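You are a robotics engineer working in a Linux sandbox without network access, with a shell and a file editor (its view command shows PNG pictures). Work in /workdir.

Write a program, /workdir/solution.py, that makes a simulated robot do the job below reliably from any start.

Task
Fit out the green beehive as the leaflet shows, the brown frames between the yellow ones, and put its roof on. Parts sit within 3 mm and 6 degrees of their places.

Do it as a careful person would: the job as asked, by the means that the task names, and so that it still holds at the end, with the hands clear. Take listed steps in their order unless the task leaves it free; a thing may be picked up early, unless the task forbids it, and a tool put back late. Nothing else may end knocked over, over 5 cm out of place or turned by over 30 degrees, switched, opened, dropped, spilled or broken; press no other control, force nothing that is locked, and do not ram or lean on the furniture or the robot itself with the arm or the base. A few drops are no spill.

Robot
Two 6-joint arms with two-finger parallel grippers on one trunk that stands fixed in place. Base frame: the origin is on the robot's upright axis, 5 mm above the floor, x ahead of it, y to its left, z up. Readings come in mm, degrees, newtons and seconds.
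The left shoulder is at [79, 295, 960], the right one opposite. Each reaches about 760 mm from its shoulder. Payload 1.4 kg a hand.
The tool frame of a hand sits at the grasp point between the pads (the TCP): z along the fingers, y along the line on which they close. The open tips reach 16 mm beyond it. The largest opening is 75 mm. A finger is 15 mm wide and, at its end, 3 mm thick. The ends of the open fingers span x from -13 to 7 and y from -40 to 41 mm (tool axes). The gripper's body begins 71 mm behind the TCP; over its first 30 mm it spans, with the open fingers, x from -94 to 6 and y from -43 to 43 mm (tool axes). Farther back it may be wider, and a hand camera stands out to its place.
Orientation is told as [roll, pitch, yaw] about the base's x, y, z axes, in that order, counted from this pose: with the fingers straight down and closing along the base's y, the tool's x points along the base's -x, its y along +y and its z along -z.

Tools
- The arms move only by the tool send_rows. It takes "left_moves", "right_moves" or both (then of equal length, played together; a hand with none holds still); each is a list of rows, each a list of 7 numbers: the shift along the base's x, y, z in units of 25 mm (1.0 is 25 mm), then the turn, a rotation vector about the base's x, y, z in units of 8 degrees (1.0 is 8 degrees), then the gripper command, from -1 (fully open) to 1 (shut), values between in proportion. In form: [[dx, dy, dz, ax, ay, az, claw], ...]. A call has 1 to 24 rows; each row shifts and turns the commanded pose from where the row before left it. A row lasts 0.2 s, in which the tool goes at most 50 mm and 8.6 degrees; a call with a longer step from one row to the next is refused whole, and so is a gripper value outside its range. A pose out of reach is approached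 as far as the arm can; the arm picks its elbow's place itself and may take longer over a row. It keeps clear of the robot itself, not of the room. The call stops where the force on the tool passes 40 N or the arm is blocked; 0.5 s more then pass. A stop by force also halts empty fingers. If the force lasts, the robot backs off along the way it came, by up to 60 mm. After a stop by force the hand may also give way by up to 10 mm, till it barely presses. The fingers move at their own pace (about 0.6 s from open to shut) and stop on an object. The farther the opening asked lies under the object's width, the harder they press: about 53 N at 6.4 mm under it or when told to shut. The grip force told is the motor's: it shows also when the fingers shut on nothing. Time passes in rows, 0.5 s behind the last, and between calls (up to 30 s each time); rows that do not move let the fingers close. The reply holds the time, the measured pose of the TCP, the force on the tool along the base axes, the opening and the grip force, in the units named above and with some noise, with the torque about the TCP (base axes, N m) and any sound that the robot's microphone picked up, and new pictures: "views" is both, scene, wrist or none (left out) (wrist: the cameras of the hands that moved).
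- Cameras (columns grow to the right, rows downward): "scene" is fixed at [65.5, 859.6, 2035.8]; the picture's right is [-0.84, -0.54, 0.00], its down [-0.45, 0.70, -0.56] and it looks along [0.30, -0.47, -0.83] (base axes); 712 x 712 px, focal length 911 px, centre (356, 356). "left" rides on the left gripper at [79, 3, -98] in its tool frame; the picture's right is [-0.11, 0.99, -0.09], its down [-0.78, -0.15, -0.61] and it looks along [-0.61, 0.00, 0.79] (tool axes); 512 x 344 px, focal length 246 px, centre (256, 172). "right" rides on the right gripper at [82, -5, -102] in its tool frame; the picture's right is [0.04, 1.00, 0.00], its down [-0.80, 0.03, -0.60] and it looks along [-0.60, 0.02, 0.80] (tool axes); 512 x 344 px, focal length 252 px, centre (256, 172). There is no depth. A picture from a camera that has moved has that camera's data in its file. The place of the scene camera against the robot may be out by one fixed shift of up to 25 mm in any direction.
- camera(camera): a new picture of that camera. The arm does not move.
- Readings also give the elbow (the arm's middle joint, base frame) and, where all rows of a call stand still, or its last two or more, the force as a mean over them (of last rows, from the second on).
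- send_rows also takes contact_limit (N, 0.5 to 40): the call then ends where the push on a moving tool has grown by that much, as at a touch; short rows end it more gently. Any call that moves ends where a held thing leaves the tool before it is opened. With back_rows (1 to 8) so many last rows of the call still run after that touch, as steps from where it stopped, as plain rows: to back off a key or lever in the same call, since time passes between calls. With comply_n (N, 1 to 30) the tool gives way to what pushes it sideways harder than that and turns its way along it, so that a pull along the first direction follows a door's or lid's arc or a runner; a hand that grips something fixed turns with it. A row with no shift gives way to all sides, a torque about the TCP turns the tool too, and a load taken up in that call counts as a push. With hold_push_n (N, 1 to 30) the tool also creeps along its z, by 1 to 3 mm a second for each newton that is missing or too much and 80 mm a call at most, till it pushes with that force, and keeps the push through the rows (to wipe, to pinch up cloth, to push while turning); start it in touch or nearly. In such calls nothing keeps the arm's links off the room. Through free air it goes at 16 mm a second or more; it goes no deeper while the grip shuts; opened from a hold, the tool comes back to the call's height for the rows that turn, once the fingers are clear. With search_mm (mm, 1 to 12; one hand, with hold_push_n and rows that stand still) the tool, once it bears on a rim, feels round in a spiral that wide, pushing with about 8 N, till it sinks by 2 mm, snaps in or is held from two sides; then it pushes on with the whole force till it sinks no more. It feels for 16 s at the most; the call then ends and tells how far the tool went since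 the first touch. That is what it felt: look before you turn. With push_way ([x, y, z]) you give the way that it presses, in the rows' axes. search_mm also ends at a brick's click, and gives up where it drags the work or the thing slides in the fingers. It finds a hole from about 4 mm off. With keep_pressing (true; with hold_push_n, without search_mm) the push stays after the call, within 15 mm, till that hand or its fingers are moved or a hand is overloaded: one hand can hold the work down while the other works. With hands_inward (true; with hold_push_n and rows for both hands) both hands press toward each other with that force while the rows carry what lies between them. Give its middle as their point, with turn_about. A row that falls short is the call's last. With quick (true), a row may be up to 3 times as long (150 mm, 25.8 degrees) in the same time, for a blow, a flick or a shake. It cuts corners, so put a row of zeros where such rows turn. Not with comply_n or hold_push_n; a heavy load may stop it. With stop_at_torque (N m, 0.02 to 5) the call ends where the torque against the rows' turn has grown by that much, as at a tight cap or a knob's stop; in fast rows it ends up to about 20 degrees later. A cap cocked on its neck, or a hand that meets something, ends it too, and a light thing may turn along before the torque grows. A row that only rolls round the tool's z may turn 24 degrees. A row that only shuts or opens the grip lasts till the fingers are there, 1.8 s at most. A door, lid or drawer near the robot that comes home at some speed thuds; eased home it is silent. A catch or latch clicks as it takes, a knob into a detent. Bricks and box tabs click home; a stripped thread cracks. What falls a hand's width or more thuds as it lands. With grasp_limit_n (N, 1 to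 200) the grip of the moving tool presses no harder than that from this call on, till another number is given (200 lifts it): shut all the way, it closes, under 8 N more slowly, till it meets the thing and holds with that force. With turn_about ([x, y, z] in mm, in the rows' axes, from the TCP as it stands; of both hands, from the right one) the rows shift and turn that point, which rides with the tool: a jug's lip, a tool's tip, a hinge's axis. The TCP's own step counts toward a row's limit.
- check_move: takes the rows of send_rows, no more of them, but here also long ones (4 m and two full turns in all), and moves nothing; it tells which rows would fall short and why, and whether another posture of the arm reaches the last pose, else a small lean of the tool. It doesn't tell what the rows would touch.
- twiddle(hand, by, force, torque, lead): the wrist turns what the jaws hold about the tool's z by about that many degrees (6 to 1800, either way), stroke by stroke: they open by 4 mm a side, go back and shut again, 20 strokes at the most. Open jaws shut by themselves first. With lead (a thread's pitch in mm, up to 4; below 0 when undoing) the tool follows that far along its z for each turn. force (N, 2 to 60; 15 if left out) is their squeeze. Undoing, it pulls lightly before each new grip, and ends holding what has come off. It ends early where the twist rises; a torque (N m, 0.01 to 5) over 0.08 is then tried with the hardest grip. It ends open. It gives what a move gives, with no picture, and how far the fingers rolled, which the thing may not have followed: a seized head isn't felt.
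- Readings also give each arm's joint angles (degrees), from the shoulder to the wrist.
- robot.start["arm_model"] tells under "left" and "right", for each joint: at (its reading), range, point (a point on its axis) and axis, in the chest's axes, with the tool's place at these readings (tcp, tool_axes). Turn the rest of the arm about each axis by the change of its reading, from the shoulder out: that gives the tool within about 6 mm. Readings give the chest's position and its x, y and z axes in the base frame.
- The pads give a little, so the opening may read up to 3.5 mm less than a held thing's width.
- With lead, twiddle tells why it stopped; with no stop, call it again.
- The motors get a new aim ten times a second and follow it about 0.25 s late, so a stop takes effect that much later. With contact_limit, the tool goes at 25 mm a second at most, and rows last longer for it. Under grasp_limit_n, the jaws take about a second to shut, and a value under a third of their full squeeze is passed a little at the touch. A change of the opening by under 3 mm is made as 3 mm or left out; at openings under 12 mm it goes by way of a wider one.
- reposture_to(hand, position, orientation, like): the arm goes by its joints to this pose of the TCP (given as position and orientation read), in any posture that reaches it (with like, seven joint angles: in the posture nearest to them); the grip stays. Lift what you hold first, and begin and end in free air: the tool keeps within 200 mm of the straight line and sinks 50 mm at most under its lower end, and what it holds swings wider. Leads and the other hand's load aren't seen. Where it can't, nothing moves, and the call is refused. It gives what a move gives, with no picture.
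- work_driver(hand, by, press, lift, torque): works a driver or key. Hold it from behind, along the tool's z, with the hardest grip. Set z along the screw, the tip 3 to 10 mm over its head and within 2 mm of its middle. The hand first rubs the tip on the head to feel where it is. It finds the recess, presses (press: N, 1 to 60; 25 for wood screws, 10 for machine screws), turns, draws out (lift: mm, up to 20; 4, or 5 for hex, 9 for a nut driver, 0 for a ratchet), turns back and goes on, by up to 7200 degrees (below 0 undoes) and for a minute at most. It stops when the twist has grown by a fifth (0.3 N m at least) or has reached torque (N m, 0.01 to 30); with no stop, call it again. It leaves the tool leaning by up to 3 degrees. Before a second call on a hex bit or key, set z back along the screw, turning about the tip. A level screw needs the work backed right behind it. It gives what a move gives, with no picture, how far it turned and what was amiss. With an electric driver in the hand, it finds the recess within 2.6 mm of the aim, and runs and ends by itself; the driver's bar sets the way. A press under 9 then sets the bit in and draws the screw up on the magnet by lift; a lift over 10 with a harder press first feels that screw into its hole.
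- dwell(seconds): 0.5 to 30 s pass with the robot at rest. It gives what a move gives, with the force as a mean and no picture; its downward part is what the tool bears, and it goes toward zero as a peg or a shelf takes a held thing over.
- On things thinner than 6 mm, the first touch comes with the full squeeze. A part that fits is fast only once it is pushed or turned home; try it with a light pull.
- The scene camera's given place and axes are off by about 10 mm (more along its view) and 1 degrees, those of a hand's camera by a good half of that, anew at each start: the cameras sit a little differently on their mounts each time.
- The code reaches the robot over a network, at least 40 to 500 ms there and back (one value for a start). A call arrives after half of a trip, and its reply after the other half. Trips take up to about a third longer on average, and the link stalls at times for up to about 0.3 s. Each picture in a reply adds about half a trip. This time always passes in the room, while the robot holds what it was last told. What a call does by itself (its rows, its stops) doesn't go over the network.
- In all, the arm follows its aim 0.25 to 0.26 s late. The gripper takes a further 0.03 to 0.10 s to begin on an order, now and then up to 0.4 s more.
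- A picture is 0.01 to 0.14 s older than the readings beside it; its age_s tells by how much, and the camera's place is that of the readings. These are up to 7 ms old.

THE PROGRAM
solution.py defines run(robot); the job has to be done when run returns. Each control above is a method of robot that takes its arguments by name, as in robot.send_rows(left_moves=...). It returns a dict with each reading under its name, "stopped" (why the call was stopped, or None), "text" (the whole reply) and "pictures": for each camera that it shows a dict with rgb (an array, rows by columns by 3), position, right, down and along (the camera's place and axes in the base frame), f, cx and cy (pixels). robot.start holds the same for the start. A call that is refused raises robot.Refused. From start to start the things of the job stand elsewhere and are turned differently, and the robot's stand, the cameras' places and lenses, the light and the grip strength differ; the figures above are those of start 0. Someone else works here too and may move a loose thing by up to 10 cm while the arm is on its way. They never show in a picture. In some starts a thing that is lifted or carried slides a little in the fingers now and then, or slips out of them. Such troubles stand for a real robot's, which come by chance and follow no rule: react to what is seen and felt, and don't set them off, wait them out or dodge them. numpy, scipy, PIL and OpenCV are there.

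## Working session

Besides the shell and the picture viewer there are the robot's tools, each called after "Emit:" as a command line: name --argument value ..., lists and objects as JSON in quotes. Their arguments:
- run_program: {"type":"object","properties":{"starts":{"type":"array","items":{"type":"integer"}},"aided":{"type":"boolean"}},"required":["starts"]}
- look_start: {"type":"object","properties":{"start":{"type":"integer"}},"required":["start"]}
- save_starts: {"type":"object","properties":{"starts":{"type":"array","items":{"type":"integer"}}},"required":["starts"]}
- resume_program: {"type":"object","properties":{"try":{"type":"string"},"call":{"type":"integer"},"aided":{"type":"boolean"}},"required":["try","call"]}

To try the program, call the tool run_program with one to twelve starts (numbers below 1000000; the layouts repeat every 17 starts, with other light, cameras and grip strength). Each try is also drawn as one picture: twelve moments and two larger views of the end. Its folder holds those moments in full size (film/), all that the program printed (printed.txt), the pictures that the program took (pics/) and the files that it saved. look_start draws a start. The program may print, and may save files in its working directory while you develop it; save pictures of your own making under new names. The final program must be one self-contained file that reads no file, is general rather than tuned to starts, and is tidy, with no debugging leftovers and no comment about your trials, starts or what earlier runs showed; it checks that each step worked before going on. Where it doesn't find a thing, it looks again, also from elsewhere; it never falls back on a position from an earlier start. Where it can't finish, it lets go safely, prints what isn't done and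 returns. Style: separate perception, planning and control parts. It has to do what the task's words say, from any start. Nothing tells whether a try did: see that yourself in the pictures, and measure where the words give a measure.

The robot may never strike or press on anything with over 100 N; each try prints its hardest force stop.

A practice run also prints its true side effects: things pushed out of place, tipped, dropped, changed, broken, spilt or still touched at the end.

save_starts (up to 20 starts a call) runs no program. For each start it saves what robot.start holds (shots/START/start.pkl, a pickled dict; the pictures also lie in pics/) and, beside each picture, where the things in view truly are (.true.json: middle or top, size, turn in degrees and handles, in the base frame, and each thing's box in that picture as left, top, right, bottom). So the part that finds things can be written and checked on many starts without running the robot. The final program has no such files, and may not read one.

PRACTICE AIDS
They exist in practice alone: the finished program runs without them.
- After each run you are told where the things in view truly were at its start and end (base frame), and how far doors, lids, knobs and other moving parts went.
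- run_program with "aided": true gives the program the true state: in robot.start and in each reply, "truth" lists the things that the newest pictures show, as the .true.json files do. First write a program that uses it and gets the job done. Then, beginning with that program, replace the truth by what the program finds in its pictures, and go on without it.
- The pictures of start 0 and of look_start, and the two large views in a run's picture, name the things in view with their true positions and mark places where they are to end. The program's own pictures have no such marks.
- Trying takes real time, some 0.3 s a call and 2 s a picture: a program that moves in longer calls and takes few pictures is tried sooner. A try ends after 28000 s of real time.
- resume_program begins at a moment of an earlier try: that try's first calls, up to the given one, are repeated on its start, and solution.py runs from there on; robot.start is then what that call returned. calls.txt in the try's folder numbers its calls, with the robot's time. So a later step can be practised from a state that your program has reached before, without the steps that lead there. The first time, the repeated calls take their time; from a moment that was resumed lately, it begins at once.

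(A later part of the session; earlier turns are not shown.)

```bash
cd /workdir; cat src/g_control.py
```

```text
# ======================================================================================================
# Control
# ======================================================================================================

ROW_UNITS = np.array([25.0] * 3 + [8 * DEG] * 3)
MOST_ROWS = 24


class Setback(Exception):
    """Something did not go as planned, so the step has to be looked at anew."""


class Servo:
    """Learns where the soft, rubbing joints of an arm come to rest against their command."""

    STIFFNESS = np.array([80, 80, 80, 10, 10, 10])  # N m for a radian
    FRICTION = np.array([0.35, 0.19, 0.19, 0.086, 0.089, 0.074])  # N m
    LOAD_FRICTION = np.array([0.1, 0.1, 0.1, 0.03, 0.03, 0.03])
    JERK = np.array([0.06, 0.1, 0.09, 0.16, 0.12, 0.12]) * DEG
    AIMING_ERROR = 0.7
    DRIFT = np.diag([1, 1, 1, 0.15 * DEG, 0.15 * DEG, 0.15 * DEG]) ** 2

    def __init__(self):
        self.belief = Belief()
        self.friction = self.belief.add(np.full(6, 0.08), 1)
        self.sag = self.belief.add(np.full(6, 0.06 * DEG), np.array([0, 0.13, 0.1, 0, 0, 0]) * DEG)
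        self.drift = self.belief.add(np.zeros(6))
        self.weight = self.belief.add([0])
        self.load_middle = np.zeros(3)

    def bear(self, weight, middle=(0, 0, 0)):
        self.belief.fade(self.weight, 0, (0.25 * weight) ** 2)
        self.belief.mean[self.weight], self.load_middle = weight, np.asarray(middle, float)

    def let_drift(self, amount):
        """The robot's aim wanders off the sum of the rows, here by about so many mm."""
        self.belief.fade(self.drift, 1, self.DRIFT * amount ** 2)

    @staticmethod
    def _turns_for_tool(frames):
        """In columns: the turns of the joints that shift the tool along each axis, and turn it about each."""
        return np.linalg.pinv(joint_twists(placed(-frames[6, :3, 3]) @ frames).T)

    @classmethod
    def scatter(cls, joints):
        """In columns: the chance errors with which a move ends, as turns of the joints."""
        return np.c_[np.diag(cls.JERK), cls.AIMING_ERROR * cls._turns_for_tool(link_frames(joints))[:, :3]]

    def _slopes(self, joints, ways):
        frames = link_frames(joints)
        levers = joint_twists(frames) @ np.r_[-Z, np.cross(Z, carry(frames[6], self.load_middle[None])[0])] / 1e3
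        loads = np.abs(gravity_torques(frames) + levers * self.belief.mean[self.weight])
        lags = ways * (self.FRICTION + self.LOAD_FRICTION * loads) / self.STIFFNESS
        return np.c_[-np.diag(lags), np.eye(6), self._turns_for_tool(frames), levers / self.STIFFNESS]

    def aim(self, joints, ways, push):
        """The command that brings the joints, turning in these ways, to these angles and pushes the load down."""
        slopes = self._slopes(joints, ways)
        return joints - slopes @ self.belief.mean + slopes[:, self.weight] @ [push]

    def learn(self, joints, aim, ways):
        """Takes in where the joints that have turned in these ways through free air have come to rest."""
        belief, went = self.belief, ways != 0
        slopes, scatter = self._slopes(joints, ways)[went], self.scatter(joints)[went]
        misses, noise = (joints - aim)[went] - slopes @ belief.mean, scatter @ scatter.T
        surprise = misses @ np.linalg.solve(slopes @ belief.cov @ slopes.T + noise, misses)
        belief.observe(slopes, misses, noise * max(1, (6 + surprise) / (6 + went.sum())))


def squares(matrices):
    return (matrices ** 2).sum((1, 2))


def eased(shares):
    return shares ** 2 * (3 - 2 * shares)


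def paced(corners):
    """One set of joint angles for each row along a way, slow near its corners."""
    rows = []
    for first, last in zip(corners, corners[1:]):
        tools = link_frames(np.linspace(first, last, 9))[:, 6]
        steps = twist_of(inverse(tools[:-1]) @ tools[1:])
        count = 8 * max(length(steps[:, :3]).max() / 28, length(steps[:, 3:]).max() / (5 * DEG))
        shares = np.linspace(0, 1, 3 + int(max(count, np.abs(last - first).max() / (6 * DEG))))[1:, None]
        rows += list(first + (last - first) * eased(shares))
    return np.array(rows)


class Hand:
    """Moves one arm and its gripper, and keeps the world's postures up to date."""

    ALLOWED_TURN = 1.2 * DEG

    def __init__(self, robot, world, arm):
        self.robot, self.world, self.arm, self.name = robot, world, arm, arm.hand
        self.servo = Servo()
        self.command, self.claw = read_tool(robot.start, self.name), -1.0
        arm.take_posture(Posture(read_joints(robot.start, self.name), FULL_GAP))
        arm.trust_reading()
        arm.camera_mount = inverse(placed(SHOULDERS[self.name]) @ self.command) \
            @ read_camera(robot.start['pictures'][self.name])

    @property
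    def joints(self):
        return self.arm.posture.joints

    @property
    def gap(self):
        return self.arm.posture.gap

    def _read(self, reply):
        for name, arm in self.world.arms.items():
            joints = read_joints(reply, name)
            play = np.clip(arm.posture.play - (joints[0] - arm.posture.joints[0]) / arm.PLAY, -1, 1)
            strain = Servo.STIFFNESS * np.nan_to_num(joints - solve_joints(self.command)) * (not reply['stopped'])
            arm.take_posture(Posture(joints, reply[name + '_finger_gap'], play,
                                     strain if arm is self.arm else arm.posture.strain))

    def _rows(self, aims):
        poses = [self.command]
        for pose in link_frames(np.clip(aims, JOINT_LOW - 4 * DEG * (np.arange(6) == 2), JOINT_HIGH))[:, 6]:
            step = twist_of(inverse(poses[-1]) @ pose) / ROW_UNITS
            poses += list(between(poses[-1], pose, 2 + int(max(length(step[:3]) / 1.9, length(step[3:]))))[1:])
        poses = np.array(poses)
        turns = Rotation.from_matrix(poses[1:, :3, :3] @ poses[:-1, :3, :3].swapaxes(1, 2)).as_rotvec()
        steps = np.c_[np.diff(poses[:, :3, 3], axis=0), turns] / ROW_UNITS
        return np.c_[steps, np.full(len(steps), self.claw)], poses[1:]

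    def _send(self, aims):
        rows, poses = self._rows(np.vstack([aims, aims[-1]]))
        self.servo.let_drift(np.hypot(0.1, 0.004 * np.linalg.norm(rows[:, :3] * ROW_UNITS[:3])))
        for some in np.array_split(np.arange(len(rows)), -(-len(rows) // MOST_ROWS)):
            reply = self.robot.send_rows(**{self.name + '_moves': rows[some].tolist()})
            self.command = moved(twist_of(poses[some[-1]]))
            self._read(reply)
            if reply['stopped'] or any('out of reach' in key for key in reply):
                self._start_afresh(reply)
                raise Setback(f"the {self.name} arm was stopped: {reply['stopped'] or 'out of reach'}")

    def _start_afresh(self, reply):
        """After a stop the robot's commanded pose is unknown, so it is set to where the tool is."""
        self.command = read_tool(reply, self.name)
        self.servo.let_drift(2)
        with suppress(self.robot.Refused):
            self._read(self.robot.reposture_to(hand=self.name, position=reply[self.name + '_position'],
                                               orientation=reply[self.name + '_orientation']))

    def follow(self, path, free=False, urge=0.0, pushes=0.0):
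        """Goes through rows of joint angles, through `free` air or not.

        Each joint is led ahead by what its friction, give and play take; a sudden step needs less of that.
        """
        if not np.isfinite(path).all():
            raise Setback(f'the {self.name} arm does not reach')
        before, lead = self.joints, 1 if len(path) > 1 else 0.85
        aims, ways, marks, last_turns = [], np.zeros(6), before, before
        for joints, push in zip(path, np.broadcast_to(pushes, len(path))):
            going = np.abs(joints - marks) > 0.7 * Servo.JERK
            last_turns = np.where(going & ((joints - marks) * ways < 0), marks, last_turns)
            ways, marks = np.where(going, np.sign(joints - marks), ways), np.where(going, joints, marks)
            aim = self.servo.aim(joints, lead * ways, push)
            aim += self.arm.GIVE * (self.arm.posture.strain - Servo.STIFFNESS * (joints - aim))
            aim[0] += abs(ways[0]) * (ways[0] + self.arm.posture.play) * self.arm.PLAY
            aims.append(aim + ways * urge)
        self._send(np.array(aims))
        if free:
            went = self.joints - last_turns
            sure = np.abs(went) > np.where(last_turns == before, 0.5 * Servo.JERK, 0.8 * DEG)
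            self.servo.learn(self.joints, aims[-1], lead * np.where(sure, np.sign(went), ways * (last_turns == before)))

    def swing(self, corners):
        """Goes through free air by way of some postures."""
        self.follow(paced([self.joints, *corners]), free=True)

    def glide(self, tool, free=True):
        """Goes straight to a tool pose."""
        step = twist_of(inverse(self.arm.pose) @ tool)
        count = 4 + int(max(length(step[:3]) / 9, length(step[3:]) / (3 * DEG)))
        self.follow(self.arm.joints_for(self.arm.pose @ moved(step * eased(np.linspace(0, 1, count)[1:, None]))), free)

    def wriggle(self, tool, sway, push=0.0):
        """Goes to a tool pose, swaying by a twist so that a held part does not wedge. A push swells and fades."""
        shares = np.linspace(0, 1, MOST_ROWS)[1:]
        twists = np.outer(shares, twist_of(inverse(self.arm.pose) @ tool)) + np.outer(np.sin(8 * np.pi * shares), sway)
        self.follow(self.arm.joints_for(self.arm.pose @ moved(twists)),
                    pushes=np.interp(shares, (0, 0.5, 0.75, 0.95), (0, push, push, min(push, 2))))

    def tug(self, tool):
        """Goes to a tool pose against a drag, by leading the joints ever farther ahead."""
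        goal = ahead = self.arm.joints_for(tool)
        for _ in range(4):
            self.follow(np.linspace(self.joints, ahead, 12)[1:])
            if length((self.arm.pose - tool)[:3, 3]) < 6:
                return
            ahead = ahead + 0.7 * (goal - self.joints)

    def settle(self, tool, points, gauge, nudges=5):
        """Nudges the tool till the points that ride on it are near enough to where `tool` has them.

        The rows of `gauge` turn a miss into shares of what is allowed. Joints move in jerks, so each
        nudge moves as few as will do.
        """
        choices, urge = grid(*[(0, 1)] * 6)[:, None], np.zeros(6)
        for _ in range(nudges):
            before, pose = self.joints, self.arm.pose
            spots, axes = carry(pose, points), joint_twists(self.arm.frames(before))[:, 3:]
            misses = np.r_[((carry(tool, points) - spots) @ gauge.T).ravel(),
                           twist_of(tool @ inverse(pose))[3:] / self.ALLOWED_TURN][:, None]
            slopes = np.c_[(self.arm.velocities(spots) @ gauge.T).reshape(6, -1), axes / self.ALLOWED_TURN].T * choices
            normal = slopes.swapaxes(1, 2) @ slopes
            turns = np.linalg.solve(normal + 1e-4 * np.trace(normal[-1]) * np.eye(6), slopes.swapaxes(1, 2) @ misses)
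            left = squares(slopes @ turns - misses) + 0.3 * squares(slopes @ Servo.scatter(before))
            if np.abs(misses).max() < 1 or left.min() > 0.85 * left[0]:
                return
            turn = turns[left.argmin(), :, 0]
            self.follow((before + np.sign(turn) * np.maximum(np.abs(turn), 0.8 * Servo.JERK))[None], True, urge)
            trace('nudge', self, before, turn, urge, np.abs(misses).max())
            stuck = np.abs(self.joints - before) < 0.3 * np.abs(turn)
            urge = np.where(stuck, urge + 0.6 * Servo.JERK, 0)

    def set_gap(self, gap, push=0.0):
        self.claw = float(np.clip(1 - 2 * gap / FULL_GAP, -1, 1))
        self.follow(np.tile(self.joints, (4, 1)), pushes=push)

    def release(self, gap, push):
        """Stops straining against the held part, but for a light push that keeps it down, and opens."""
        self.servo.bear(0)
        self.follow(self.joints[None], pushes=push)
        self.set_gap(gap, push)


def sway_of(part, axis):
    """The twist of the tool that turns a held part a little about one of its own axes."""
    return adjoint(part.local_pose) @ np.r_[0, 0, 0, axis * min(2.5 * DEG, 2 / part.shape.radius)]


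def pull_out(hand, part, way, sway_axis):
    tool = placed(way) @ hand.arm.pose
    if sway_axis is None:
        hand.glide(tool)
    else:
        hand.wriggle(tool, sway_of(part, sway_axis))


class Insertion:
    """Brings a held part straight into its seat. Before each gate it lines the part up without touching.

    Offsets are told from the seat, along the two axes across the way in and along the way out.
    """

    STROKE, STEP = 6.0, 32.0

    def __init__(self, hand, part, seat, watch):
        self.hand, self.part, self.seat, self.watch = hand, part, seat, watch
        self.own_axes = np.array([X, np.cross(seat.way_out, X), seat.way_out])
        self.random = np.random.default_rng()

    @property
    def goal(self):
        return self.seat.pose_for(self.part, self.hand.world)

    @property
    def axes(self):
        return self.own_axes @ self.seat.pose(self.hand.world)[:3, :3].T

    def offsets(self, points):
        return (carry(self.part.pose, points) - carry(self.goal, points)) @ self.axes.T

    def tool(self, left, aside=(0, 0)):
        return placed(np.r_[aside, left] @ self.axes) @ self.goal @ inverse(self.part.local_pose)

    def section(self, gate):
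        """The corners, on the part, of the section that enters the gate."""
        heights = self.part.corners @ self.own_axes[2]
        return self.part.corners[heights < heights.mean()] + gate.depth * self.part.scale * self.own_axes[2]

    def run(self):
        if not self.seat.has_taken(self.part, self.hand.world):
            for gate in self.seat.gates:
                self._enter(gate)
        self._go_home()
        if not self._is_home():
            raise Setback(f'the {self.part.name} does not go home')
        if self.seat.roomy:
            self._centre()

    def withdraw(self):
        """Leaves the seat. A part that the cameras have lost may hang low, so it is lifted some more."""
        way_out = self.seat.exit(self.hand.world)
        done = self.offsets(self.part.corners)[:, 2].min()
        pull_out(self.hand, self.part, unit(way_out) * max(length(way_out) - done, 0),
                 self.own_axes[1] if self.seat.guided else None)
        if self.part.misses:
            self.hand.glide(placed(25 * Z) @ self.hand.arm.pose)

    def _look(self):
        """A part that seems askew is not turned straight here, where it would take its neighbours along."""
        self.watch()
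        if not self.seat.tight and length(twist_of(inverse(self.goal) @ self.part.pose)[3:]) > 5 * DEG:
            raise Setback(f'the {self.part.name} hangs askew')

    def _is_home(self):
        left = self.offsets(self.part.corners)[:, 2]
        return left.mean() + left.min() < 2.6

    def _go_home(self):
        """The push grows as far as the seat bears it, unless it shoves the hive along.

        A tight part is only twisted meanwhile, since tipping would prise it out.
        """
        hive = self.hand.world['hive']
        place, sway = hive.middle, sway_of(self.part, self.own_axes[2 if self.seat.tight else 1])
        for force in [None] * (not self.seat.guided and not self.seat.tight) + list(self.seat.pushes):
            if self._is_home() or length(hive.middle - place) > 8:
                return
            if force is None:
                self._advance(-1.5)
            else:
                self.hand.wriggle(self.tool(-2.5), sway, force)
            self._look()
            trace(f'home {force}', self, self.part.corners)

    def _centre(self):
        """Brings a part with much play to the middle of its seat."""
        corners = self.part.corners
        for _ in range(3):
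            if length(self.offsets(corners).mean(0) / (1.5, 1.5, 3)) < 1:
                return
            self.hand.settle(self.tool(0.5), carry(self.part.local_pose, corners), self.axes / [[0.9], [0.9], [1.5]])
            self._look()
            trace('centred', self, corners)

    def _advance(self, left, aside=(0, 0)):
        start = self.offsets(self.part.corners)[:, 2].mean()
        for stop in np.linspace(start, left, 2 + int(max(start - left, 0) / self.STEP))[1:]:
            self.hand.glide(self.tool(stop, aside), free=stop > 0)
            if length(self.offsets(self.part.corners).mean(0) - (*aside, max(stop, 0))) > 9:
                trace('caught', self, self.part.corners)
                raise Setback(f'the {self.part.name} catches on something')

    def _enter(self, gate):
        """Each stroke that fails tells where the gate is less likely to be, and how strokes veer."""
        distance, section = gate.distance * self.part.scale, self.section(gate)
        hover, veers = 4 + 0.012 * length(np.ptp(section, axis=0)), [(0, 0)]
        places = self.random.standard_t(2, (300, 2)).clip(-6, 6) * 0.5 * min(gate.play)
        places, odds = np.vstack([(0, 0), places, -places]) + (0, gate.porch), np.ones(601)

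        def fitting(aims):
            return np.exp(-(((places - aims) / gate.play) ** 4).sum(-1))

        for failed in range(9):
            aim = places[(fitting(places[:, None]) @ odds - length(places - places[0])).argmax()] - np.mean(veers, 0)
            self._advance(distance + hover, aim)
            self._look()
            trace(f'hover {distance:.1f} aim {aim.round(1)}', self, section)
            stroke, aim = self._line_up(section, np.r_[aim, distance], hover, gate.play)
            trace(f'lined {aim.round(1)}', self, section)
            self._thrust(stroke, section, distance - 3)
            self._look()
            trace('stroke', self, section)
            landed = self.offsets(section)[:, :2].mean(0)
            astray = (np.abs(landed - places[0]) - gate.play).max()
            if self.seat.tight and astray < 0.9:  # it may be stuck in the very mouth of its hole
                self._go_home()
            if astray < 2.5 and self._coax(gate, twisting=failed > 0 and not self.seat.tight):
                return
            veers.append(np.clip(landed - aim, -3, 3) / 2)
            odds *= 1 - 0.65 * fitting(aim + veers[-1])
        raise Setback(f'the {self.part.name} does not go in')

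    def _coax(self, gate, twisting):
        """Whether the part is through the gate, or slips through as it is swayed and twisted there."""
        section, inside = self.section(gate), gate.distance * self.part.scale - 1.8
        sway, twist = (self.own_axes[1], 0), (self.own_axes[2], 1)
        means = [twist] * (twisting and not gate.porch)
        if gate.porch and self.offsets(section)[:, 2].max() < inside:
            self.hand.glide(self.tool(self.offsets(section)[:, 2].mean() - 1, (0, -2)), free=False)
            trace('lowered', self, section)
            means, inside = [sway, twist], inside - 2 * gate.porch
        for axis, push in means:
            offsets = self.offsets(section)
            if offsets[:, 2].max() > inside:
                self.hand.wriggle(self.tool(inside - 3 - 2.5 * gate.porch, offsets[:, :2].mean(0)),
                                  sway_of(self.part, axis), push)
                self._look()
                trace(f'coaxed {push}', self, section)
        return self.offsets(section)[:, 2].max() < inside

    def _thrust(self, stroke, section, enough):
        """Turns the joints by the stroke, and once more with some urge if friction has left them short."""
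        goal = self.hand.joints + stroke
        for urge in (0, 3 * Servo.JERK):
            rest = (goal - self.hand.joints) * (stroke != 0)
            self.hand.follow(self.hand.joints + np.linspace(0, rest, 4)[1:], urge=urge)
            if self.offsets(section)[:, 2].max() < enough:
                return

    def _line_up(self, section, entry, hover, play):
        """Returns the turn of the joints that takes the section through the gate, and where it will enter."""
        turn, drift = self._plain_stroke(carry(self.part.pose, section))
        across = np.c_[np.eye(2), drift]
        gauge = np.vstack([across / (0.4 * np.c_[play].T + 0.1), Z / 2.5]) @ self.axes
        self.hand.settle(self.tool(entry[2] + hover, entry[:2] - hover * drift),
                         carry(self.part.local_pose, section), gauge, 9)
        offset = self.offsets(section).mean(0) - entry * Z
        return turn * (offset[2] + self.STROKE), across @ offset

    def _plain_stroke(self, spots):
        """The turn of as few joints as will move the spots a mm inward, and how far they drift meanwhile."""
        choices = grid(*[(0, 1)] * 6)[1:, None]
        motions = self.hand.arm.velocities(spots) @ self.axes.T
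        common = motions.mean(1)
        slopes = np.c_[common, 3 * (motions - common[:, None]).reshape(6, -1)].T * choices
        wanted = np.r_[-Z, np.zeros(spots.size)][:, None]
        turns = np.linalg.solve(slopes.swapaxes(1, 2) @ slopes + 250 * np.eye(6), slopes.swapaxes(1, 2) @ wanted)
        stray = slopes[:, :2] @ Servo.scatter(self.hand.joints)
        turn = turns[(12 * squares(slopes @ turns - wanted) + squares(stray) + 0.5 * squares(choices)).argmin(), :, 0]
        motion = turn @ common
        return turn / -motion[2], motion[:2] / -motion[2]
```

```bash
cd /workdir; head -c 29000 src/e_planning.py
```

```text
# ======================================================================================================
# Planning: room to move
# ======================================================================================================

LINK_BALL_COUNT = sum(len(balls) for balls in LINK_BALLS.values())
UPPER_ARM_COUNT = len(LINK_BALLS[1])
OUTWARD = np.array([[np.cos(angle), np.sin(angle), -0.45] for angle in np.arange(-40, 61, 20) * DEG])


class Room:
    """Tells how near an arm, with what it holds, comes to anything else.

    `poses` overrides where things are (None: nowhere). `load` is the held thing and its pose in the tool.
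    In transit the other arm counts too, and the height over the table counts only in part, which keeps
    the way above things that somebody may have moved.
    """

    FAR = 40.0

    def __init__(self, world, arm, gap, load=None, poses=None, in_transit=False):
        self.arm, self.gap = arm, gap
        poses = {**{thing: thing.pose for thing in world.known()}, **(poses or {})}
        self.things = [(thing, inverse(pose)) for thing, pose in poses.items()
                       if pose is not None and not (load and thing is load[0])]
        self.load = carry(load[1], load[0].skin) if load else None
        self.trunk = carry(world.base.pose, TRUNK)
        self.shoulder = carry(arm.foot.pose, np.outer((-60, -25, 5), Z))
        other = world.other(arm)
        self.other = other.balls(other.posture.joints, other.posture.gap) if in_transit else None
        self.height_share = 0.25 if in_transit else 1
        self.near_edge = world.table[:, 0].min() - 10
        # What stands behind the kit is unknown, so a leaning fence keeps the arm over the kit.
        self.fence = (np.vstack([world.table, (450, 600), (450, -600)]) @ OUTWARD[:, :2].T).max(0) + 70

    def _from_surroundings(self, points, radii):
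        gaps = np.full(points.shape[:-1], self.FAR) + radii
        for thing, back in self.things:
            shape, local = thing.shape, carry(back, points) / thing.scale
            near = (np.abs(local - shape.middle) - (shape.bounds[1] - shape.middle)).max(-1) * thing.scale < gaps
            gaps[near] = np.minimum(gaps[near], shape.distance(local[near]) * thing.scale)
        trunk = outside(np.abs(points - self.trunk.mean(0)) - np.ptp(self.trunk, axis=0) / 2 - 18 * np.any(radii))
        fence = (self.fence - points @ OUTWARD.T).min(-1)
        return [(each - radii).min(1) for each in (gaps, trunk, fence, points[..., 2] * self.height_share)]

    def clearance(self, joints):
        return self.clearances(joints).min(1)

    def clearances(self, joints):
        """For each row of joint angles, the distance from each kind of obstacle. Bulky parts count as bigger."""
        middles, radii = self.arm.balls(joints, self.gap)
        bulky = radii > 13
        gaps = self._from_surroundings(middles[:, UPPER_ARM_COUNT:], (radii + 4 * bulky)[UPPER_ARM_COUNT:])
        hand = bulky & (np.arange(len(radii)) >= LINK_BALL_COUNT) | (np.arange(len(radii)) == LINK_BALL_COUNT)
        spots, sizes = middles[:, hand], radii[hand]
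        if self.load is not None:
            load = carry(self.arm.frames(joints)[:, 6], self.load)
            gaps += self._from_surroundings(load, 0) + [load[..., 0].mean(1) - self.near_edge]
            spots, sizes = np.concatenate([spots, load[:, ::4]], 1), np.r_[sizes, np.zeros(len(self.load[::4]))]
        own = np.concatenate([middles[:, :UPPER_ARM_COUNT], np.tile(self.shoulder, (len(joints), 1, 1))], 1)
        gaps.append(ball_gaps(spots, sizes, own, np.full(own.shape[1], 50)))
        if self.other is not None:
            spots = np.concatenate([spots, middles[:, :LINK_BALL_COUNT]], 1)
            gaps.append(ball_gaps(spots, np.r_[sizes, radii[:LINK_BALL_COUNT]], *self.other))
        return np.transpose(gaps)


def ball_gaps(middles, radii, other_middles, other_radii):
    squares = (middles ** 2).sum(-1)[..., None] + (other_middles ** 2).sum(-1)[..., None, :] \
        - 2 * middles @ other_middles.swapaxes(-1, -2)
    return (np.sqrt(np.abs(squares)) - radii[:, None] - other_radii).min((-1, -2))


class PathFinder:
    """Finds a way through joint space that keeps a margin, except close to its ends."""

    LEVERS = np.array([550, 550, 400, 260, 200, 140])

    def __init__(self, room, start, goal, random, margin):
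        self.room, self.ends, self.random, self.margin = room, np.array([start, goal]), random, margin
        gaps = room.clearances(self.ends)
        self.at_ends = np.minimum(gaps, gaps.min(1, keepdims=True).clip(margin / 2, margin)) - 2

    def find(self):
        """The corners of the way, or None."""
        corners = list(self.ends) if self._joins(*self.ends) else self._grow_trees()
        return self._tightened(corners) if corners and self.room.load is not None else corners

    def _is_free(self, steps):
        growth = self.margin ** 2 / 5000 * length((steps[:, None] - self.ends) * self.LEVERS)
        needed = np.minimum((self.at_ends + growth[..., None]).min(1), self.margin)
        return (self.room.clearances(steps) >= needed).all(1)

    def _free_part(self, first, last):
        steps = np.linspace(first, last, int(length((last - first) * self.LEVERS) / 20) + 2)
        return steps[np.logical_and.accumulate(self._is_free(steps))]

    def _joins(self, first, last):
        steps = self._free_part(first, last)
        return len(steps) > 0 and np.allclose(steps[-1], last)

    def _nearest(self, tree, joints):
        return min(tree, key=lambda branch: length((branch[-1] - joints) * self.LEVERS))

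    def _round(self, joints, spread, count):
        return np.clip(joints + spread * self.random.normal(size=(count, 6)), JOINT_LOW + 4 * DEG, JOINT_HIGH - 4 * DEG)

    def _raised(self, joints):
        """A posture that has the tool somewhat higher and aside, but not turned."""
        raised = solve_joints(placed(30 * self.random.normal(size=(8, 3)) + 45 * Z) @ link_frames(joints)[6])
        return next(iter(raised[joint_room(raised) > 3 * DEG]), joints)

    def _grow_trees(self):
        start, goal = self.ends
        trees, upward = ([[start]], [[goal]]), np.array([0, -0.7, -0.7, 0, 0, 0])
        for attempt in range(450):
            side, spread = attempt % 2, min(0.06 + 0.005 * attempt, 0.6)
            target = self._round(start + (goal - start) * self.random.random() + spread * upward, spread, 1)[0]
            branch = self._nearest(trees[side], target)
            if attempt % 4 < 2:
                target = self._raised(branch[-1])
            steps = self._free_part(branch[-1], target)
            if len(steps) > 1:
                trees[side].append(branch + [steps[-1]])
                halves = [trees[side][-1], self._nearest(trees[1 - side], steps[-1])]
                if self._joins(steps[-1], halves[1][-1]):
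                    return self._shortened(halves[side] + halves[1 - side][::-1])
        return None

    def _shortened(self, corners):
        last = next((i for i in range(len(corners) - 1, 1, -1) if self._joins(corners[0], corners[i])), 1)
        return corners if len(corners) == 1 else [corners[0]] + self._shortened(corners[last:])

    def _tightened(self, corners):
        """Shifts the corners so that the load goes a short way, low and level."""
        for spread, index in itertools.product(np.geomspace(0.4, 0.04, 14), range(1, len(corners) - 1)):
            trials = np.vstack([corners[index], self._round(corners[index], spread, 300)])
            steps = np.concatenate([np.linspace(corners[index - 1], trials, 5, axis=1)[:, :-1],
                                    np.linspace(trials, corners[index + 1], 5, axis=1)], 1)
            tools = self.room.arm.foot.pose @ link_frames(steps)[:, :, 6]
            tilts = length(tools[..., 2, :3] - link_frames(self.ends[1])[6, 2, :3])
            costs = (length(np.diff(tools[..., :3, 3], axis=1)) + 40 * length(np.diff(steps, axis=1))).sum(1) \
                * (1 + tools[..., 2, 3] / 100 + 3 * tilts).mean(1)
            better = np.argsort(costs)[:min(30, (costs < costs[0]).sum())]
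            for step in (4, 2, 6, 1, 7):
                better = better[self._is_free(steps[better, step])] if len(better) else better
            corners[index] = next((trial for trial in trials[better[:3]] if self._joins(corners[index - 1], trial)
                                   and self._joins(trial, corners[index + 1])), corners[index])
        return corners


def short_of_end(corners, distance):
    """The way as far as where the tool comes within `distance` of its end; only its start if that is near."""
    end = link_frames(corners[-1])[6, :3, 3]
    for index in reversed(range(len(corners) - 1)):
        steps = np.linspace(corners[index], corners[index + 1], 40)
        far = steps[length(link_frames(steps)[:, 6, :3, 3] - end) > distance]
        if len(far):
            return corners[:index + 1] + [far[-1]] * bool(length(far[-1] - far[0]) > 8 * DEG)
    return corners[:1]


# ======================================================================================================
# Planning: the leaflet's steps
# ======================================================================================================

@dataclass
class Gate:
    """A narrow opening that a part enters at `distance` before its place.

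    The section that enters lies `depth` behind the part's leading face. It has `play` to either side
    along the two axes across the way. Over an open `porch` it enters higher by so much, and is then lowered.
    """
    distance: float
    play: tuple
    depth: float = 0.0
    porch: float = 0.0


def ear_gates(depth):
    """A part that hangs by two ears passes the rim of the box, and then two pairs of spacers."""
    return Gate(23.5, (4, 1.3), depth), Gate(6.7, (1.1, 4), depth)


@dataclass(eq=False)
class Seat:
    """Where a part belongs on its host, and the straight way in, which is `depth` long.

    A part that runs in guides may wedge there. It leans from the wall within its play, to give the hand room.
    A part that stops short is pushed down with each of `pushes` newtons in turn. One that `covers`
    hides the parts before it.
    """
    part: str
    host: str
    place: tuple
    depth: float
    gates: tuple
    way_out: tuple = (0, 0, 1)
    guided: bool = False
    pushes: tuple = (0, 2, 5)
    covers: bool = False
    allowance: float = 2.5

    @property
    def tight(self):
        return max(self.pushes) > 10

    @property
    def roomy(self):
        return min(self.gates[-1].play) > 2

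    def pose(self, world):
        """A part with much play makes up for most of what its host is out of place."""
        host = world[self.host]
        amends = sum((seat.pose(world) - host.pose)[:3, 3] for seat in SEATS if self.roomy and seat.part == self.host)
        return placed(amends * np.array([0.7, 0.7, 0])) @ host.pose @ placed(np.multiply(self.place, host.scale)) \
            @ turned(0, 2 * DEG * self.guided)

    def pose_for(self, part, world):
        """The seat's pose at the heading that is nearest to the part's."""
        return max(self.pose(world) @ HANDLING[self.part].turns, key=lambda pose: pose[:3, 0] @ part.pose[:3, 0])

    def holds(self, part, world):
        """Whether the part sits in this seat."""
        miss = inverse(self.pose_for(part, world)) @ part.pose
        middle = part.shape.middle * part.scale
        turn = twist_of(miss)[3:] * (1, 1, HANDLING[self.part].headings < 3)
        return length(carry(miss, middle[None])[0] - middle) < self.allowance and length(turn) < 5 * DEG

    def has_taken(self, part, world):
        """Whether the part has passed the last gate."""
        misses = carry(part.pose, part.corners) - carry(self.pose_for(part, world), part.corners)
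        way_out = unit(self.exit(world))
        return (misses @ way_out).max() < self.gates[-1].distance * part.scale - 2 * (1 + self.gates[-1].porch) \
            and length(np.cross(misses.mean(0), way_out)) < 4.5

    def exit(self, world):
        """From its place to where the part is clear of its host."""
        host = world[self.host]
        return host.pose[:3, :3] @ self.way_out * (self.depth * host.scale + 18)


SLIDE_WAY = dict(depth=38, gates=(Gate(37.4, (0.9, 1.1)),), guided=True, pushes=(0, 0.5, 2, 5))
PLUG_WAY = dict(depth=8.4, gates=(Gate(8.4, (0.85, 0.85)),), pushes=(2.5, 6, 11, 18, 27))
FRAME_GATES = (Gate(91.9, (6, 5)), *ear_gates(91.9))
SEATS = [
    Seat('landing board', 'hive', (ENTRANCE_X, FRONT - 26, 7.8), 32.3, (Gate(32.3, (0.8, 3), porch=2.4),), (0, -1, 0),
         guided=True, pushes=(0, 0, 0)),
    Seat('entrance slide', 'hive', (ENTRANCE_X, FRONT - 2.4, 21.8), **SLIDE_WAY),
    Seat('vent slide', 'hive', (VENT_X, FRONT - 2.4, 21.8), **SLIDE_WAY),
    Seat('feeder', 'hive', (79.3, 0, 49), 93.5, (Gate(86, (4, 6)), Gate(70, (4, 3.8)), *ear_gates(70))),
    Seat('float', 'feeder', (0, 0, 4.3), 89, (Gate(79.4, (2.1, 2.2)),), allowance=2.2),
    Seat('excluder', 'hive', (40.3, 0, 15.7), 127, (Gate(103.3, (5, 1.5)), *ear_gates(103.3))),
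    Seat('brood frame', 'hive', (-21.9, 0, 27.1), 115.4, FRAME_GATES),
    Seat('brood frame', 'hive', (-56, 0, 27.1), 115.4, FRAME_GATES),
    Seat('honey frame', 'hive', (12.2, 0, 27.1), 115.4, FRAME_GATES),
    Seat('honey frame', 'hive', (-90, 0, 27.1), 115.4, FRAME_GATES),
    Seat('crown board', 'hive', (0, 0, 134.9), 7.6, (Gate(7.6, (1.3, 1.1)),), covers=True),
    Seat('feed bung', 'crown board', FEED_HOLE + (-0.9,), **PLUG_WAY),
    Seat('cell plug', 'crown board', CELL_HOLE + (-0.9,), **PLUG_WAY),
    Seat('roof', 'hive', (0, 0, 131.8), 29.2, (Gate(10.7, (2.4, 2.4)),), covers=True),
]


# ======================================================================================================
# Planning: grasps and regrasps
# ======================================================================================================

@dataclass
class Pinch:
    """A place at which the pads can hold a part, the line on which they close, and the width there."""
    point: tuple
    across: np.ndarray
    width: float
    cost: float = 0.0


@dataclass
class Handling:
    """How a part can be held, at how many headings it is alike, its newtons, and whether it stands safely."""
    pinches: list
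    headings: int
    weight: float
    stands: bool = True

    @property
    def turns(self):
        return turned(2, np.arange(self.headings) * 2 * np.pi / self.headings)


def frame_pinches(top, width, sheet):
    """On the top bar, by an ear, and by the sheet."""
    return [Pinch((0, y, top - 4.5), X, width, abs(y) / 25) for y in (0, -18, 18, -33, 33, -41, 41)] \
        + [Pinch((side * (11 - width / 2), y, top - 6.8), Z, 13.6, 6) for side in BOTH_WAYS for y in (-62, 62)] \
        + [Pinch((0, y, z), X, sheet, 4) for y, z in ((-42, 60), (42, 60), (0, 8))]


def post_pinches(height, step, cost):
    return [Pinch((0, 0, height), turned(2, angle * DEG)[:3, 0], 11.8, cost) for angle in range(0, 180, step)]


# The costly pinches are for parts that have fallen over.
SLIDE_PINCHES = [Pinch((0, -14, 52), X, 13.4), Pinch((0, 0, 51), X, 40, 1.5), Pinch((0, 0, 12), X, 40, 1.5),
                 Pinch((0, 0, 9), Y, 4.1, 0.5), Pinch((0, -10, 53), Y, 23.9, 0.5),
                 Pinch((-12, 0, 30), Z, 59.9, 6), Pinch((12, 0, 30), Z, 59.9, 6)]
HANDLING = {
    'hive': Handling([Pinch((x, FRONT + 8, 122), Y, 15.9, abs(x) / 20) for x in (-73, -39, -5, 28, 58)]
                     + [Pinch((x, FRONT + 3.3, 141), Y, 6.7, 3) for x in (-39, -5, 28)], 1, 0),
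    'rack': Handling([Pinch((x, 59.7, 106), Y, 8.6, abs(x) / 20) for x in (-76, -38, 0, 38, 76)]
                     + [Pinch((x, 59.7, 70), X, 9, 4) for x in (-92.5, 92.5)], 2, 0),
    'holder': Handling([Pinch((x, 4.9, 20), Y, 17.4, abs(x) / 20) for x in (-45, 0, 45)], 1, 0),
    'landing board': Handling([Pinch((0, -21, 17.5), X, 29.2), Pinch((0, -21.2, 16), Y, 9.6)]
                              + [Pinch((x, 0, 5), Y, 52, 6) for x in (-26, 26)]
                              + [Pinch((x, 0, 3.5), turned(0, -20 * DEG)[:3, 1], 50.6, 6) for x in (-26, 26)]
                              + [Pinch((0, 19, 2.6), Z, 5.2, 6)], 1, 0.2),
    'entrance slide': Handling(SLIDE_PINCHES, 1, 0.15, stands=False),
    'vent slide': Handling(SLIDE_PINCHES, 1, 0.15, stands=False),
    'feeder': Handling([Pinch((22.2, y, 72), X, 2, abs(y) / 30) for y in (-15, 0, 15)]
                       + [Pinch((0, y, z), X, 46.4, 4) for y, z in ((42, 30), (0, 8))]
                       + [Pinch((0, 61, 76.8), Z, 13.7, 6)], 2, 0.75),
    'float': Handling(post_pinches(67, 15, 0) + post_pinches(36, 30, 4) + [Pinch((0, 38, 3.3), X, 38.3, 6)], 2, 0.15),
    'excluder': Handling(frame_pinches(116.8, 12, 3.4), 2, 0.35, stands=False),
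    'brood frame': Handling(frame_pinches(105.7, 17.8, 17.7), 2, 0.7, stands=False),
    'honey frame': Handling(frame_pinches(105.7, 17.8, 17.7), 2, 0.85, stands=False),
    'crown board': Handling([Pinch((0, 0, 19.5), X, 43.5), Pinch((0, 0, 19.5), Y, 15.3)], 1, 1.4),
    'feed bung': Handling([Pinch((0, 0, 21), X, 39.3), Pinch((0, 0, 12), X, 39.3, 3)], 24, 0.15),
    'cell plug': Handling([Pinch((0, 0, 21), X, 30.5), Pinch((0, 0, 12), X, 30.5, 3)], 24, 0.1),
    'roof': Handling([Pinch((x, 0, 52.5), Y, 16, x ** 2 / 100) for x in (0, 15, 30)], 2, 3.6),
}


@dataclass
class Grip:
    """A hand at a part: the tool's pose in the part's frame, and the width between the pads."""
    arm: ArmModel
    tool: np.ndarray
    width: float
    cost: float = 0.0

    def resembles(self, other, spacing):
        return self.arm is other.arm and np.abs((self.tool - other.tool) / (1, 1, 1, 50)).max() < spacing

    def balls(self):
        """The open hand in the part's frame, with room to spare."""
        balls = gripper_balls(self.width + 12, self.arm.camera_mount[:3, 3])
        return carry(self.tool, balls[:, :3]), 1.4 * balls[:, 3]


@dataclass
class Move:
    """Take the part with `grip` and bring it to `pose`: into its seat, onto or along the table, or to a taker."""
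    part: Thing
    grip: Grip
    pose: np.ndarray
    cost: float
    seat: Seat = None
    taker: Grip = None
    hauled: bool = False


def all_grips(arm, part):
    grips = []
    for pinch in HANDLING[part.name].pinches:
        for across in (pinch.across, -pinch.across):
            down = -Z if abs(across[2]) < 0.5 else Y
            upright = placed(np.multiply(pinch.point, part.scale), np.c_[np.cross(across, down), across, down])
            grips += [Grip(arm, tool, pinch.width * part.scale, pinch.cost)
                      for tool in upright @ turned(1, np.arange(-180, 180, 4) * DEG) @ placed(-PAD_MIDDLE)]
    balls = {width: gripper_balls(width + 6, arm.camera_mount[:3, 3]) for width in {grip.width for grip in grips}}
    return [grip for grip in grips if (part.shape.distance(carry(grip.tool, balls[grip.width][:, :3]) / part.scale)
                                       * part.scale > balls[grip.width][:, 3]).all()]


def backed_off(tools, distance=45, rising=1.0):
    """Where open fingers are after they have left a part backward and upward, along their pads."""
    up = Z - tools[..., :3, 1] * tools[..., 2:3, 1]
    back = -tools[..., :3, 2] * (0.01 + tools[..., 2:3, 2] ** 2)
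    return placed(distance * unit(rising * up + back)) @ tools


def posture_cost(joints):
    """Joints near their limits cost, and so does a stretched elbow, with which the arm cannot move finely."""
    room, stretch = joint_room(joints) / DEG, np.maximum(0, 60 - joints[..., 2] / DEG)
    return np.where(room > 3, np.maximum(0, 16 - room) ** 2 / 50 + stretch ** 2 / 600, np.inf)


def in_sight(camera, points, scene, middles, radii):
    """Which points a hand's camera sees past its own fingers, the things of the scene and some balls."""
    eye, (right, down, ahead) = camera[:3, 3], carry(inverse(camera), points).T
    framed = (np.maximum(np.abs(right), 1.5 * np.abs(down)) < ahead) & (np.abs(right) > 0.6 * down)
    rays, depths = unit(points - eye), length(points - eye)
    nearest = np.clip((middles - eye) @ rays.T, 0, depths)[..., None] * rays + eye
    past_balls = (length(nearest - middles[:, None]) > radii[:, None] + 4).all(0)
    return framed & past_balls & (cast_rays(eye, rays, scene)[0] > depths - 3)


def cost_of(option):
    return option.cost


def least_cost(options):
    return min(map(cost_of, options), default=np.inf)


def varied(grips, spacing, count):
    """The cheapest grips of each arm, without those that are much like a cheaper one."""
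    chosen = {grip.arm: [] for grip in grips}
    for grip in sorted(grips, key=cost_of):
        if len(chosen[grip.arm]) < count and not any(grip.resembles(other, spacing) for other in chosen[grip.arm]):
            chosen[grip.arm].append(grip)
    return sum(chosen.values(), [])


class Planner:
    """Chooses the hand and the grip for a part, and a regrasp where no one grip will do."""

    REGRASP_COST = 5.0
    SET_DOWN = 30 * Z

    def __init__(self, world):
        self.world = world
        self.random = np.random.default_rng(0)
        self.failures = []  # the moves that went wrong
        self.first_poses = {}  # of the things that may still be hauled

    def order(self):
        """The seats in the leaflet's order. Its two slides share a step, so one that stands loose can go first."""
        def in_slot(seat):
            slide = self.world[seat.part]
            return slide.parent is None or abs(slide.local_pose[1, 3] - 4.9) < 4

        return SEATS[:1] + sorted(SEATS[1:3], key=in_slot) + SEATS[3:]

    def next_move(self, parts, seat):
        """The best Move toward the seat for one of the parts, or None."""
        givers = {part: self._givers(part) for part in parts}
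        moves = [move for part in parts for move in self._into_seat(givers[part], part, seat)]
        if least_cost(moves) > self.REGRASP_COST + 4:
            part = min(parts, key=lambda part: least_cost(givers[part]))
            grips = self._grips(part)
            givers, last = varied(givers[part], 0.15, 40), self._into_seat(grips, part, seat)
            moves += self._regrasps(part, givers, last)
            moves = moves or self._regrasps(part, givers, self._regrasps(part, varied(grips, 0.4, 120), last))
        return min(moves, key=cost_of, default=None)

    def put_away(self, part):
        """A Move that sets the held part on the table, or else on whatever is under it."""
        arm, holders = part.parent, self._givers(part)
        poses = placed(np.outer(np.arange(0, 400, 3), -Z)) @ part.pose
        joints = np.nan_to_num(arm.joints_for(poses @ holders[0].tool))
        gaps = Room(self.world, arm, arm.posture.gap, (part, part.local_pose)).clearance(joints)
        lowest = poses[max(np.argmin((gaps > 0) & (joint_room(joints) > 0)) - 1, 0)]
        return min(self._by_table(part, holders, holders), key=cost_of, default=Move(part, holders[0], lowest, 0))

    def picking_cost(self, part):
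        return least_cost(self._givers(part))

    def placing_cost(self, part, seat):
        return least_cost(self._into_seat(self._grips(part), part, seat))

    def haul(self, things, rating):
        """A Move that hauls one of the things a little way, so that `rating` gives much less; or None."""
        options, enough = [], rating() - 2
        self.world.note_table()
        failed = [move.part for move in self.failures if move.hauled]
        for thing in [thing for thing in things if thing in self.first_poses and failed.count(thing) < 3]:
            for pose in self._places_near(thing):
                with self.world.supposing(thing, pose):
                    options.append((rating(), thing, pose))
        for cost, thing, pose in sorted(options, key=lambda option: option[0])[:10]:
            grips = varied(self._givers(thing), 0.15, 15) if cost < enough else []
            with self.world.supposing(thing, pose):
                moves = [Move(thing, grip, pose, grip.cost + self._rate_tools(
                    grip.arm, grip.width, (pose @ grip.tool)[None], thing, 0 * Z)[0], hauled=True) for grip in grips]
            if np.isfinite(least_cost(moves)):
                return min(moves, key=cost_of)
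        return None

    def _places_near(self, thing):
        """Free poses a little way off, none of which has the thing much farther from where it first stood."""
        world, first, middle = self.world, self.first_poses[thing], placed(thing.middle)
        shifts = placed(turned(2, np.arange(0, 360, 30) * DEG)[:, :3, 0] * 36)
        poses = (shifts[:, None] @ middle @ turned(2, np.array([-14, 0, 14]) * DEG) @ inverse(middle) @ thing.pose)
        poses = poses.reshape(-1, 4, 4)
        strayed, strays = twist_of(inverse(first) @ thing.pose), twist_of(inverse(first) @ poses)
        poses = poses[(length(strays[:, :3]) < max(40, length(strayed[:3]))) & (np.abs(strays[:, 5]) < 20 * DEG)]

        def tightness(pose):
            return max(-8, world.overhang(carry(pose, thing.corners)).max() - 25, *world.overlaps(thing, pose).values())

        now = max([-8, *world.overlaps(thing, thing.pose).values()])
        return [pose for pose in poses if all(tightness(step) < now + 2 for step in between(thing.pose, pose, 3)[1:])]

    def lift(self, part):
        """The way that frees a part from what it rests in."""
        for seat in SEATS:
            if seat.part == part.name and part.parent is self.world[seat.host]:
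                return seat.exit(self.world)
        low = carry(part.pose, part.skin)[:, 2].min()
        tops = [carry(host.pose, host.corners)[:, 2].max() for host in part.stack[1:]]
        return Z * max(max(tops, default=0) - low + 16, 40)

    def opening(self, grip, part):
        """The gap at which the fingers have the most room, beside the part and beside its neighbours."""
        joints = grip.arm.joints_for(np.array([backed_off(part.pose @ grip.tool, way) for way in (0, 12, 30)]))
        gaps = np.minimum(grip.width + np.array([5, 8, 12, 16, 22]), FULL_GAP)
        return max(gaps, key=lambda gap: min((gap - grip.width) / 2, 1 + np.nanmin(
            Room(self.world, grip.arm, gap, poses={part: None}).clearance(joints), initial=Room.FAR)))

    def _outlooks(self, room, spot, eyes, margin):
        """The free postures that put the arm's camera at one of the eyes, turned to the spot; and its poses."""
        along = unit(spot - eyes)
        right = unit(np.cross(along, self.random.normal(size=eyes.shape)))
        cameras = placed(eyes, np.stack([right, np.cross(along, right), along], -1)) @ turned(0, -20 * DEG)
        joints = room.arm.joints_for(cameras @ inverse(room.arm.camera_mount))
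        good = np.flatnonzero(joint_room(joints) > 5 * DEG)[:600]
        if len(good):
            good = good[room.clearance(joints[good]) > margin]
        return joints[good], cameras[good]

    def viewpoints(self, arm, spot, height):
        """Three postures from which the arm's camera, at about this height, sees the spot from different sides."""
        load = self.world.held_by(arm)
        room = Room(self.world, arm, arm.posture.gap, load and (load, load.local_pose), in_transit=True)
        eyes = spot * (1, 1, 0) + self.random.normal(size=(2500, 3)) * (130, 130, 30) + (-60, 0, height)
        joints, cameras = self._outlooks(room, spot, eyes, height / 10 - 2)
        scene = [(thing, thing.pose) for thing in self.world.known() if thing is not load]
        back = unit(cameras[:, :3, 3] - spot)
        worth, chosen = back[:, 2] ** 2 * np.where(cast_rays(spot + 20 * Z, back, scene)[0] > 1e3, 1, 0.3), []
        while len(chosen) < 3 and worth.max(initial=0) > 0:
            chosen.append(joints[worth.argmax()])
            worth *= np.minimum(length(back - back[worth.argmax()]) / 0.8, 1)
        return chosen

    def lookout(self, move):
        """A posture from which the idle arm sees the part go into its seat across the other camera's view."""
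        part, worker, arm = move.part, move.grip.arm, self.world.other(move.grip.arm)
        poses = placed(np.outer((0, 0.25, 0.6, 1), move.seat.exit(self.world))) @ move.pose
        tools = poses @ inverse(part.local_pose)
        middles, radii = worker.balls(np.nan_to_num(worker.joints_for(np.r_[tools, backed_off(tools[:1])])), FULL_GAP)
        room = Room(self.world, arm, arm.posture.gap, in_transit=True)
        room.other = np.vstack(middles[:, radii > 7]), np.tile(radii[radii > 7], len(middles)) * 1.4
        spot = carry(tools[1], PAD_MIDDLE[None])[0] - 25 * Z
        backs = unit(self.random.normal(size=(9000, 3)) * (1, 1, 0.3) + 1.1 * Z)
        joints, cameras = self._outlooks(room, spot, spot + backs * self.random.uniform(200, 520, (9000, 1)), 38)
        eyes, hive = cameras[:, :3, 3], self.world['hive']
        aside = length(np.cross(unit(eyes - spot), unit((tools[1] @ worker.camera_mount)[:3, 3] - spot)))
        worth = aside ** 2 / np.maximum(length(eyes - s
```

```bash
cd /workdir; tail -c +29001 src/e_planning.py
```

```text
pot), 200 + part.shape.radius)
        best = np.argsort(-worth)[:160]
        scene = [(thing, thing.pose) for thing in self.world.known() if thing is not part]
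        points = carry(poses[1], part.shape.edge_points[::12] * part.scale)
        marks = carry(hive.pose, hive.shape.edge_points[::40] * hive.scale)
        worth = [worth[i] * in_sight(cameras[i], points, scene, middles[1], radii).mean()
                 * in_sight(cameras[i], marks, scene + [(part, poses[1])], middles[1], radii).mean() ** 0.5
                 for i in best]
        return joints[best[np.argmax(worth)]] if worth else None

    def _rate(self, grips, part, pose, way_out):
        """For each grip: the cost of moving the part between `pose` and `way_out`, and its best heading."""
        turns = HANDLING[part.name].turns
        tools = pose @ turns[:, None] @ np.array([grip.tool for grip in grips])
        costs = np.full(tools.shape[:2], np.inf)
        for arm, width in {(grip.arm, grip.width) for grip in grips}:
            some = np.array([grip.arm is arm and grip.width == width for grip in grips])
            costs[:, some] = self._rate_tools(arm, width, tools[:, some].reshape(-1, 4, 4), part,
                                              way_out).reshape(len(turns), -1)
        return [(grip, grip.cost + cost, turn) for grip, cost, turn in zip(grips, costs.min(0), turns[costs.argmin(0)])
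                if np.isfinite(cost)]

    def _rate_tools(self, arm, width, tools, part, way_out):
        shares = np.linspace(0, 1, 2 + int(length(way_out) / 45))
        joints = arm.joints_for(np.concatenate([placed(shares[:, None, None] * way_out) @ tools, [backed_off(tools)]]))
        costs = posture_cost(joints).max(0)
        some = np.isfinite(costs)
        if some.any():
            room = Room(self.world, arm, width + 3, poses={part: None})
            gaps = room.clearance(joints[:, some].reshape(-1, 6)).reshape(len(joints), -1)
            costs[some] += np.interp(gaps.min(0), (-1.3, -0.2, 2, 4, 6), (12, 4.8, 2, 0.5, 0), left=np.inf) \
                + np.maximum(0, 15 - gaps[-2:].min(0)) / 8
        looking_down = -(tools @ arm.camera_mount)[:, 2, 2]
        return costs + 2 * (0.8 - np.minimum(looking_down, 0.8)) ** 2

    def _wary(self, grip, part):
        """A grip costs the more, the more often its like has failed."""
        count = sum(move.part is part and grip.resembles(move.grip, 0.25) for move in self.failures)
        return replace(grip, cost=grip.cost + count ** 2)

    def _grips(self, part):
        return [self._wary(grip, part) for arm in self.world.arms.values() for grip in all_grips(arm, part)]

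    def _givers(self, part):
        """The grips with which the part can be taken from where it is."""
        if isinstance(part.parent, ArmModel):
            return [self._wary(Grip(part.parent, inverse(part.local_pose), part.parent.posture.gap + 1), part)]
        return [replace(grip, tool=turn @ grip.tool, cost=cost)
                for grip, cost, turn in self._rate(self._grips(part), part, part.pose, self.lift(part))]

    def _into_seat(self, grips, part, seat):
        pose = seat.pose(self.world)
        return [Move(part, grip, pose @ turn, cost, seat)
                for grip, cost, turn in grips and self._rate(grips, part, pose, seat.exit(self.world))]

    def _regrasps(self, part, givers, next_moves):
        """Moves of the givers after which one of the next moves can begin."""
        handling, moves = HANDLING[part.name], []
        takers = varied([replace(move.grip, cost=move.cost) for move in next_moves], 0.15, 3 + 36 // handling.headings)
        takers = [replace(grip, tool=turn @ grip.tool) for grip in takers for turn in handling.turns]
        if givers and takers:
            moves = self._by_table(part, givers, takers) if handling.stands else []
            moves = moves or [move for arm in self.world.arms.values() for move in self._by_hand(
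                part, [grip for grip in givers if grip.arm is arm], [grip for grip in takers if grip.arm is not arm])]
        return moves

    @staticmethod
    def _reach(grips, poses, retreats=(0,)):
        """The cost of the arm's posture for each pose of a part (rows) and each grip (columns)."""
        back = placed(np.outer(retreats, -Z))[:, None]
        return np.transpose([grip.cost + posture_cost(grip.arm.joints_for(poses @ grip.tool @ back)).max(0)
                             for grip in grips])

    def free_places(self, part):
        """Upright poses on the table that are clear of everything else, and how cramped each is."""
        world = self.world
        spots = grid(*(np.arange(low, high, 30) for low, high in WORK_AREA.T), [0])
        poses = placed(spots)[:, None] @ turned(2, np.arange(0, 360, 20) * DEG)
        poses = self.random.permutation(poses.reshape(-1, 4, 4))
        outline = grid(*np.linspace(*part.shape.bounds[:, :2], 7).T, [3]) * part.scale
        poses = poses[world.overhang(poses[:, :3, 3]) < -20 - 0.15 * part.shape.radius]
        overhang, gaps = world.overhang(carry(poses, part.corners)).max(1), np.full(len(poses), 60.0)
        for thing in set(world.known()) - {part}:
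            local = carry(inverse(thing.middle_pose) @ poses, outline)
            gaps = np.minimum(gaps, outside(np.abs(local) - np.ptp(thing.corners, axis=0) / 2).min(1))
        return poses[gaps > 18][:2500], ((60 - gaps) / 30 + np.maximum(overhang, 0) / 20)[gaps > 18][:2500]

    def _by_table(self, part, givers, takers):
        """Regrasps for which the part is set down."""
        poses, cramped = self.free_places(part)
        rough, moves = cramped + sum(self._reach(grips, poses).min(1) for grips in (givers, takers)), []
        for tried, i in enumerate(np.argsort(rough)[:min(60, np.isfinite(rough).sum())]):
            taking = [cost for _, cost, _ in self._rate(takers, part, poses[i], self.SET_DOWN)]
            moves += [Move(part, grip, poses[i] @ turn, cost + min(taking) + cramped[i] + self.REGRASP_COST)
                      for grip, cost, turn in taking and self._rate(givers, part, poses[i], self.SET_DOWN)]
            if moves and tried > 8:
                break
        return moves

    def _by_hand(self, part, givers, takers):
        """Hand-overs in the free air between the arms."""
        if not givers or not takers:
            return []
        count = 1200 + 3000 // len(givers)
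        draws = self.random.normal(size=(count, 6)) * (35, 50, 45, 0.7, 0.7, 0) + (375, 0, 230, 0, 0, 0)
        poses = moved(draws) @ turned(2, self.random.uniform(0, 2 * np.pi, count)) @ placed(-part.shape.middle)
        taking = self._reach(takers, poses, (0, 70)) + (length(draws[:, 3:]) + (draws[:, 2] - 200) / 80)[:, None]
        hands, moves = [taker.balls() for taker in takers], []
        for giver, giving in zip(givers, self._reach(givers, poses, (0, 70)).T):
            apart = np.array([ball_gaps(*giver.balls(), *hand) for hand in hands])
            costs = giving[:, None] + taking + np.where(apart > 2, np.maximum(0, 15 - apart) / 3, np.inf)
            for i in np.argsort(costs.min(1))[:4 + 60 // len(givers)]:
                taker = takers[costs[i].argmin()]
                if np.isfinite(costs[i].min()) and self._can_meet(part, poses[i], (giver, taker)):
                    moves.append(Move(part, giver, poses[i], costs[i].min() + self.REGRASP_COST, taker=taker))
                    break
        return moves

    def _can_meet(self, part, pose, grips):
        arms = []
        for grip in grips:
            joints = grip.arm.joints_for(np.array([backed_off(pose @ grip.tool, way, 0) for way in (0, 70)]))
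            room = Room(self.world, grip.arm, grip.width + 12, (part, inverse(grip.tool)))
            if room.clearance(joints).min() < 25:
                return False
            arms.append(grip.arm.balls(joints[0], grip.width + 12))
        return all(ball_gaps(middles[:LINK_BALL_COUNT], radii[:LINK_BALL_COUNT], *other) > 25
                   for (middles, radii), other in (arms, arms[::-1]))
```

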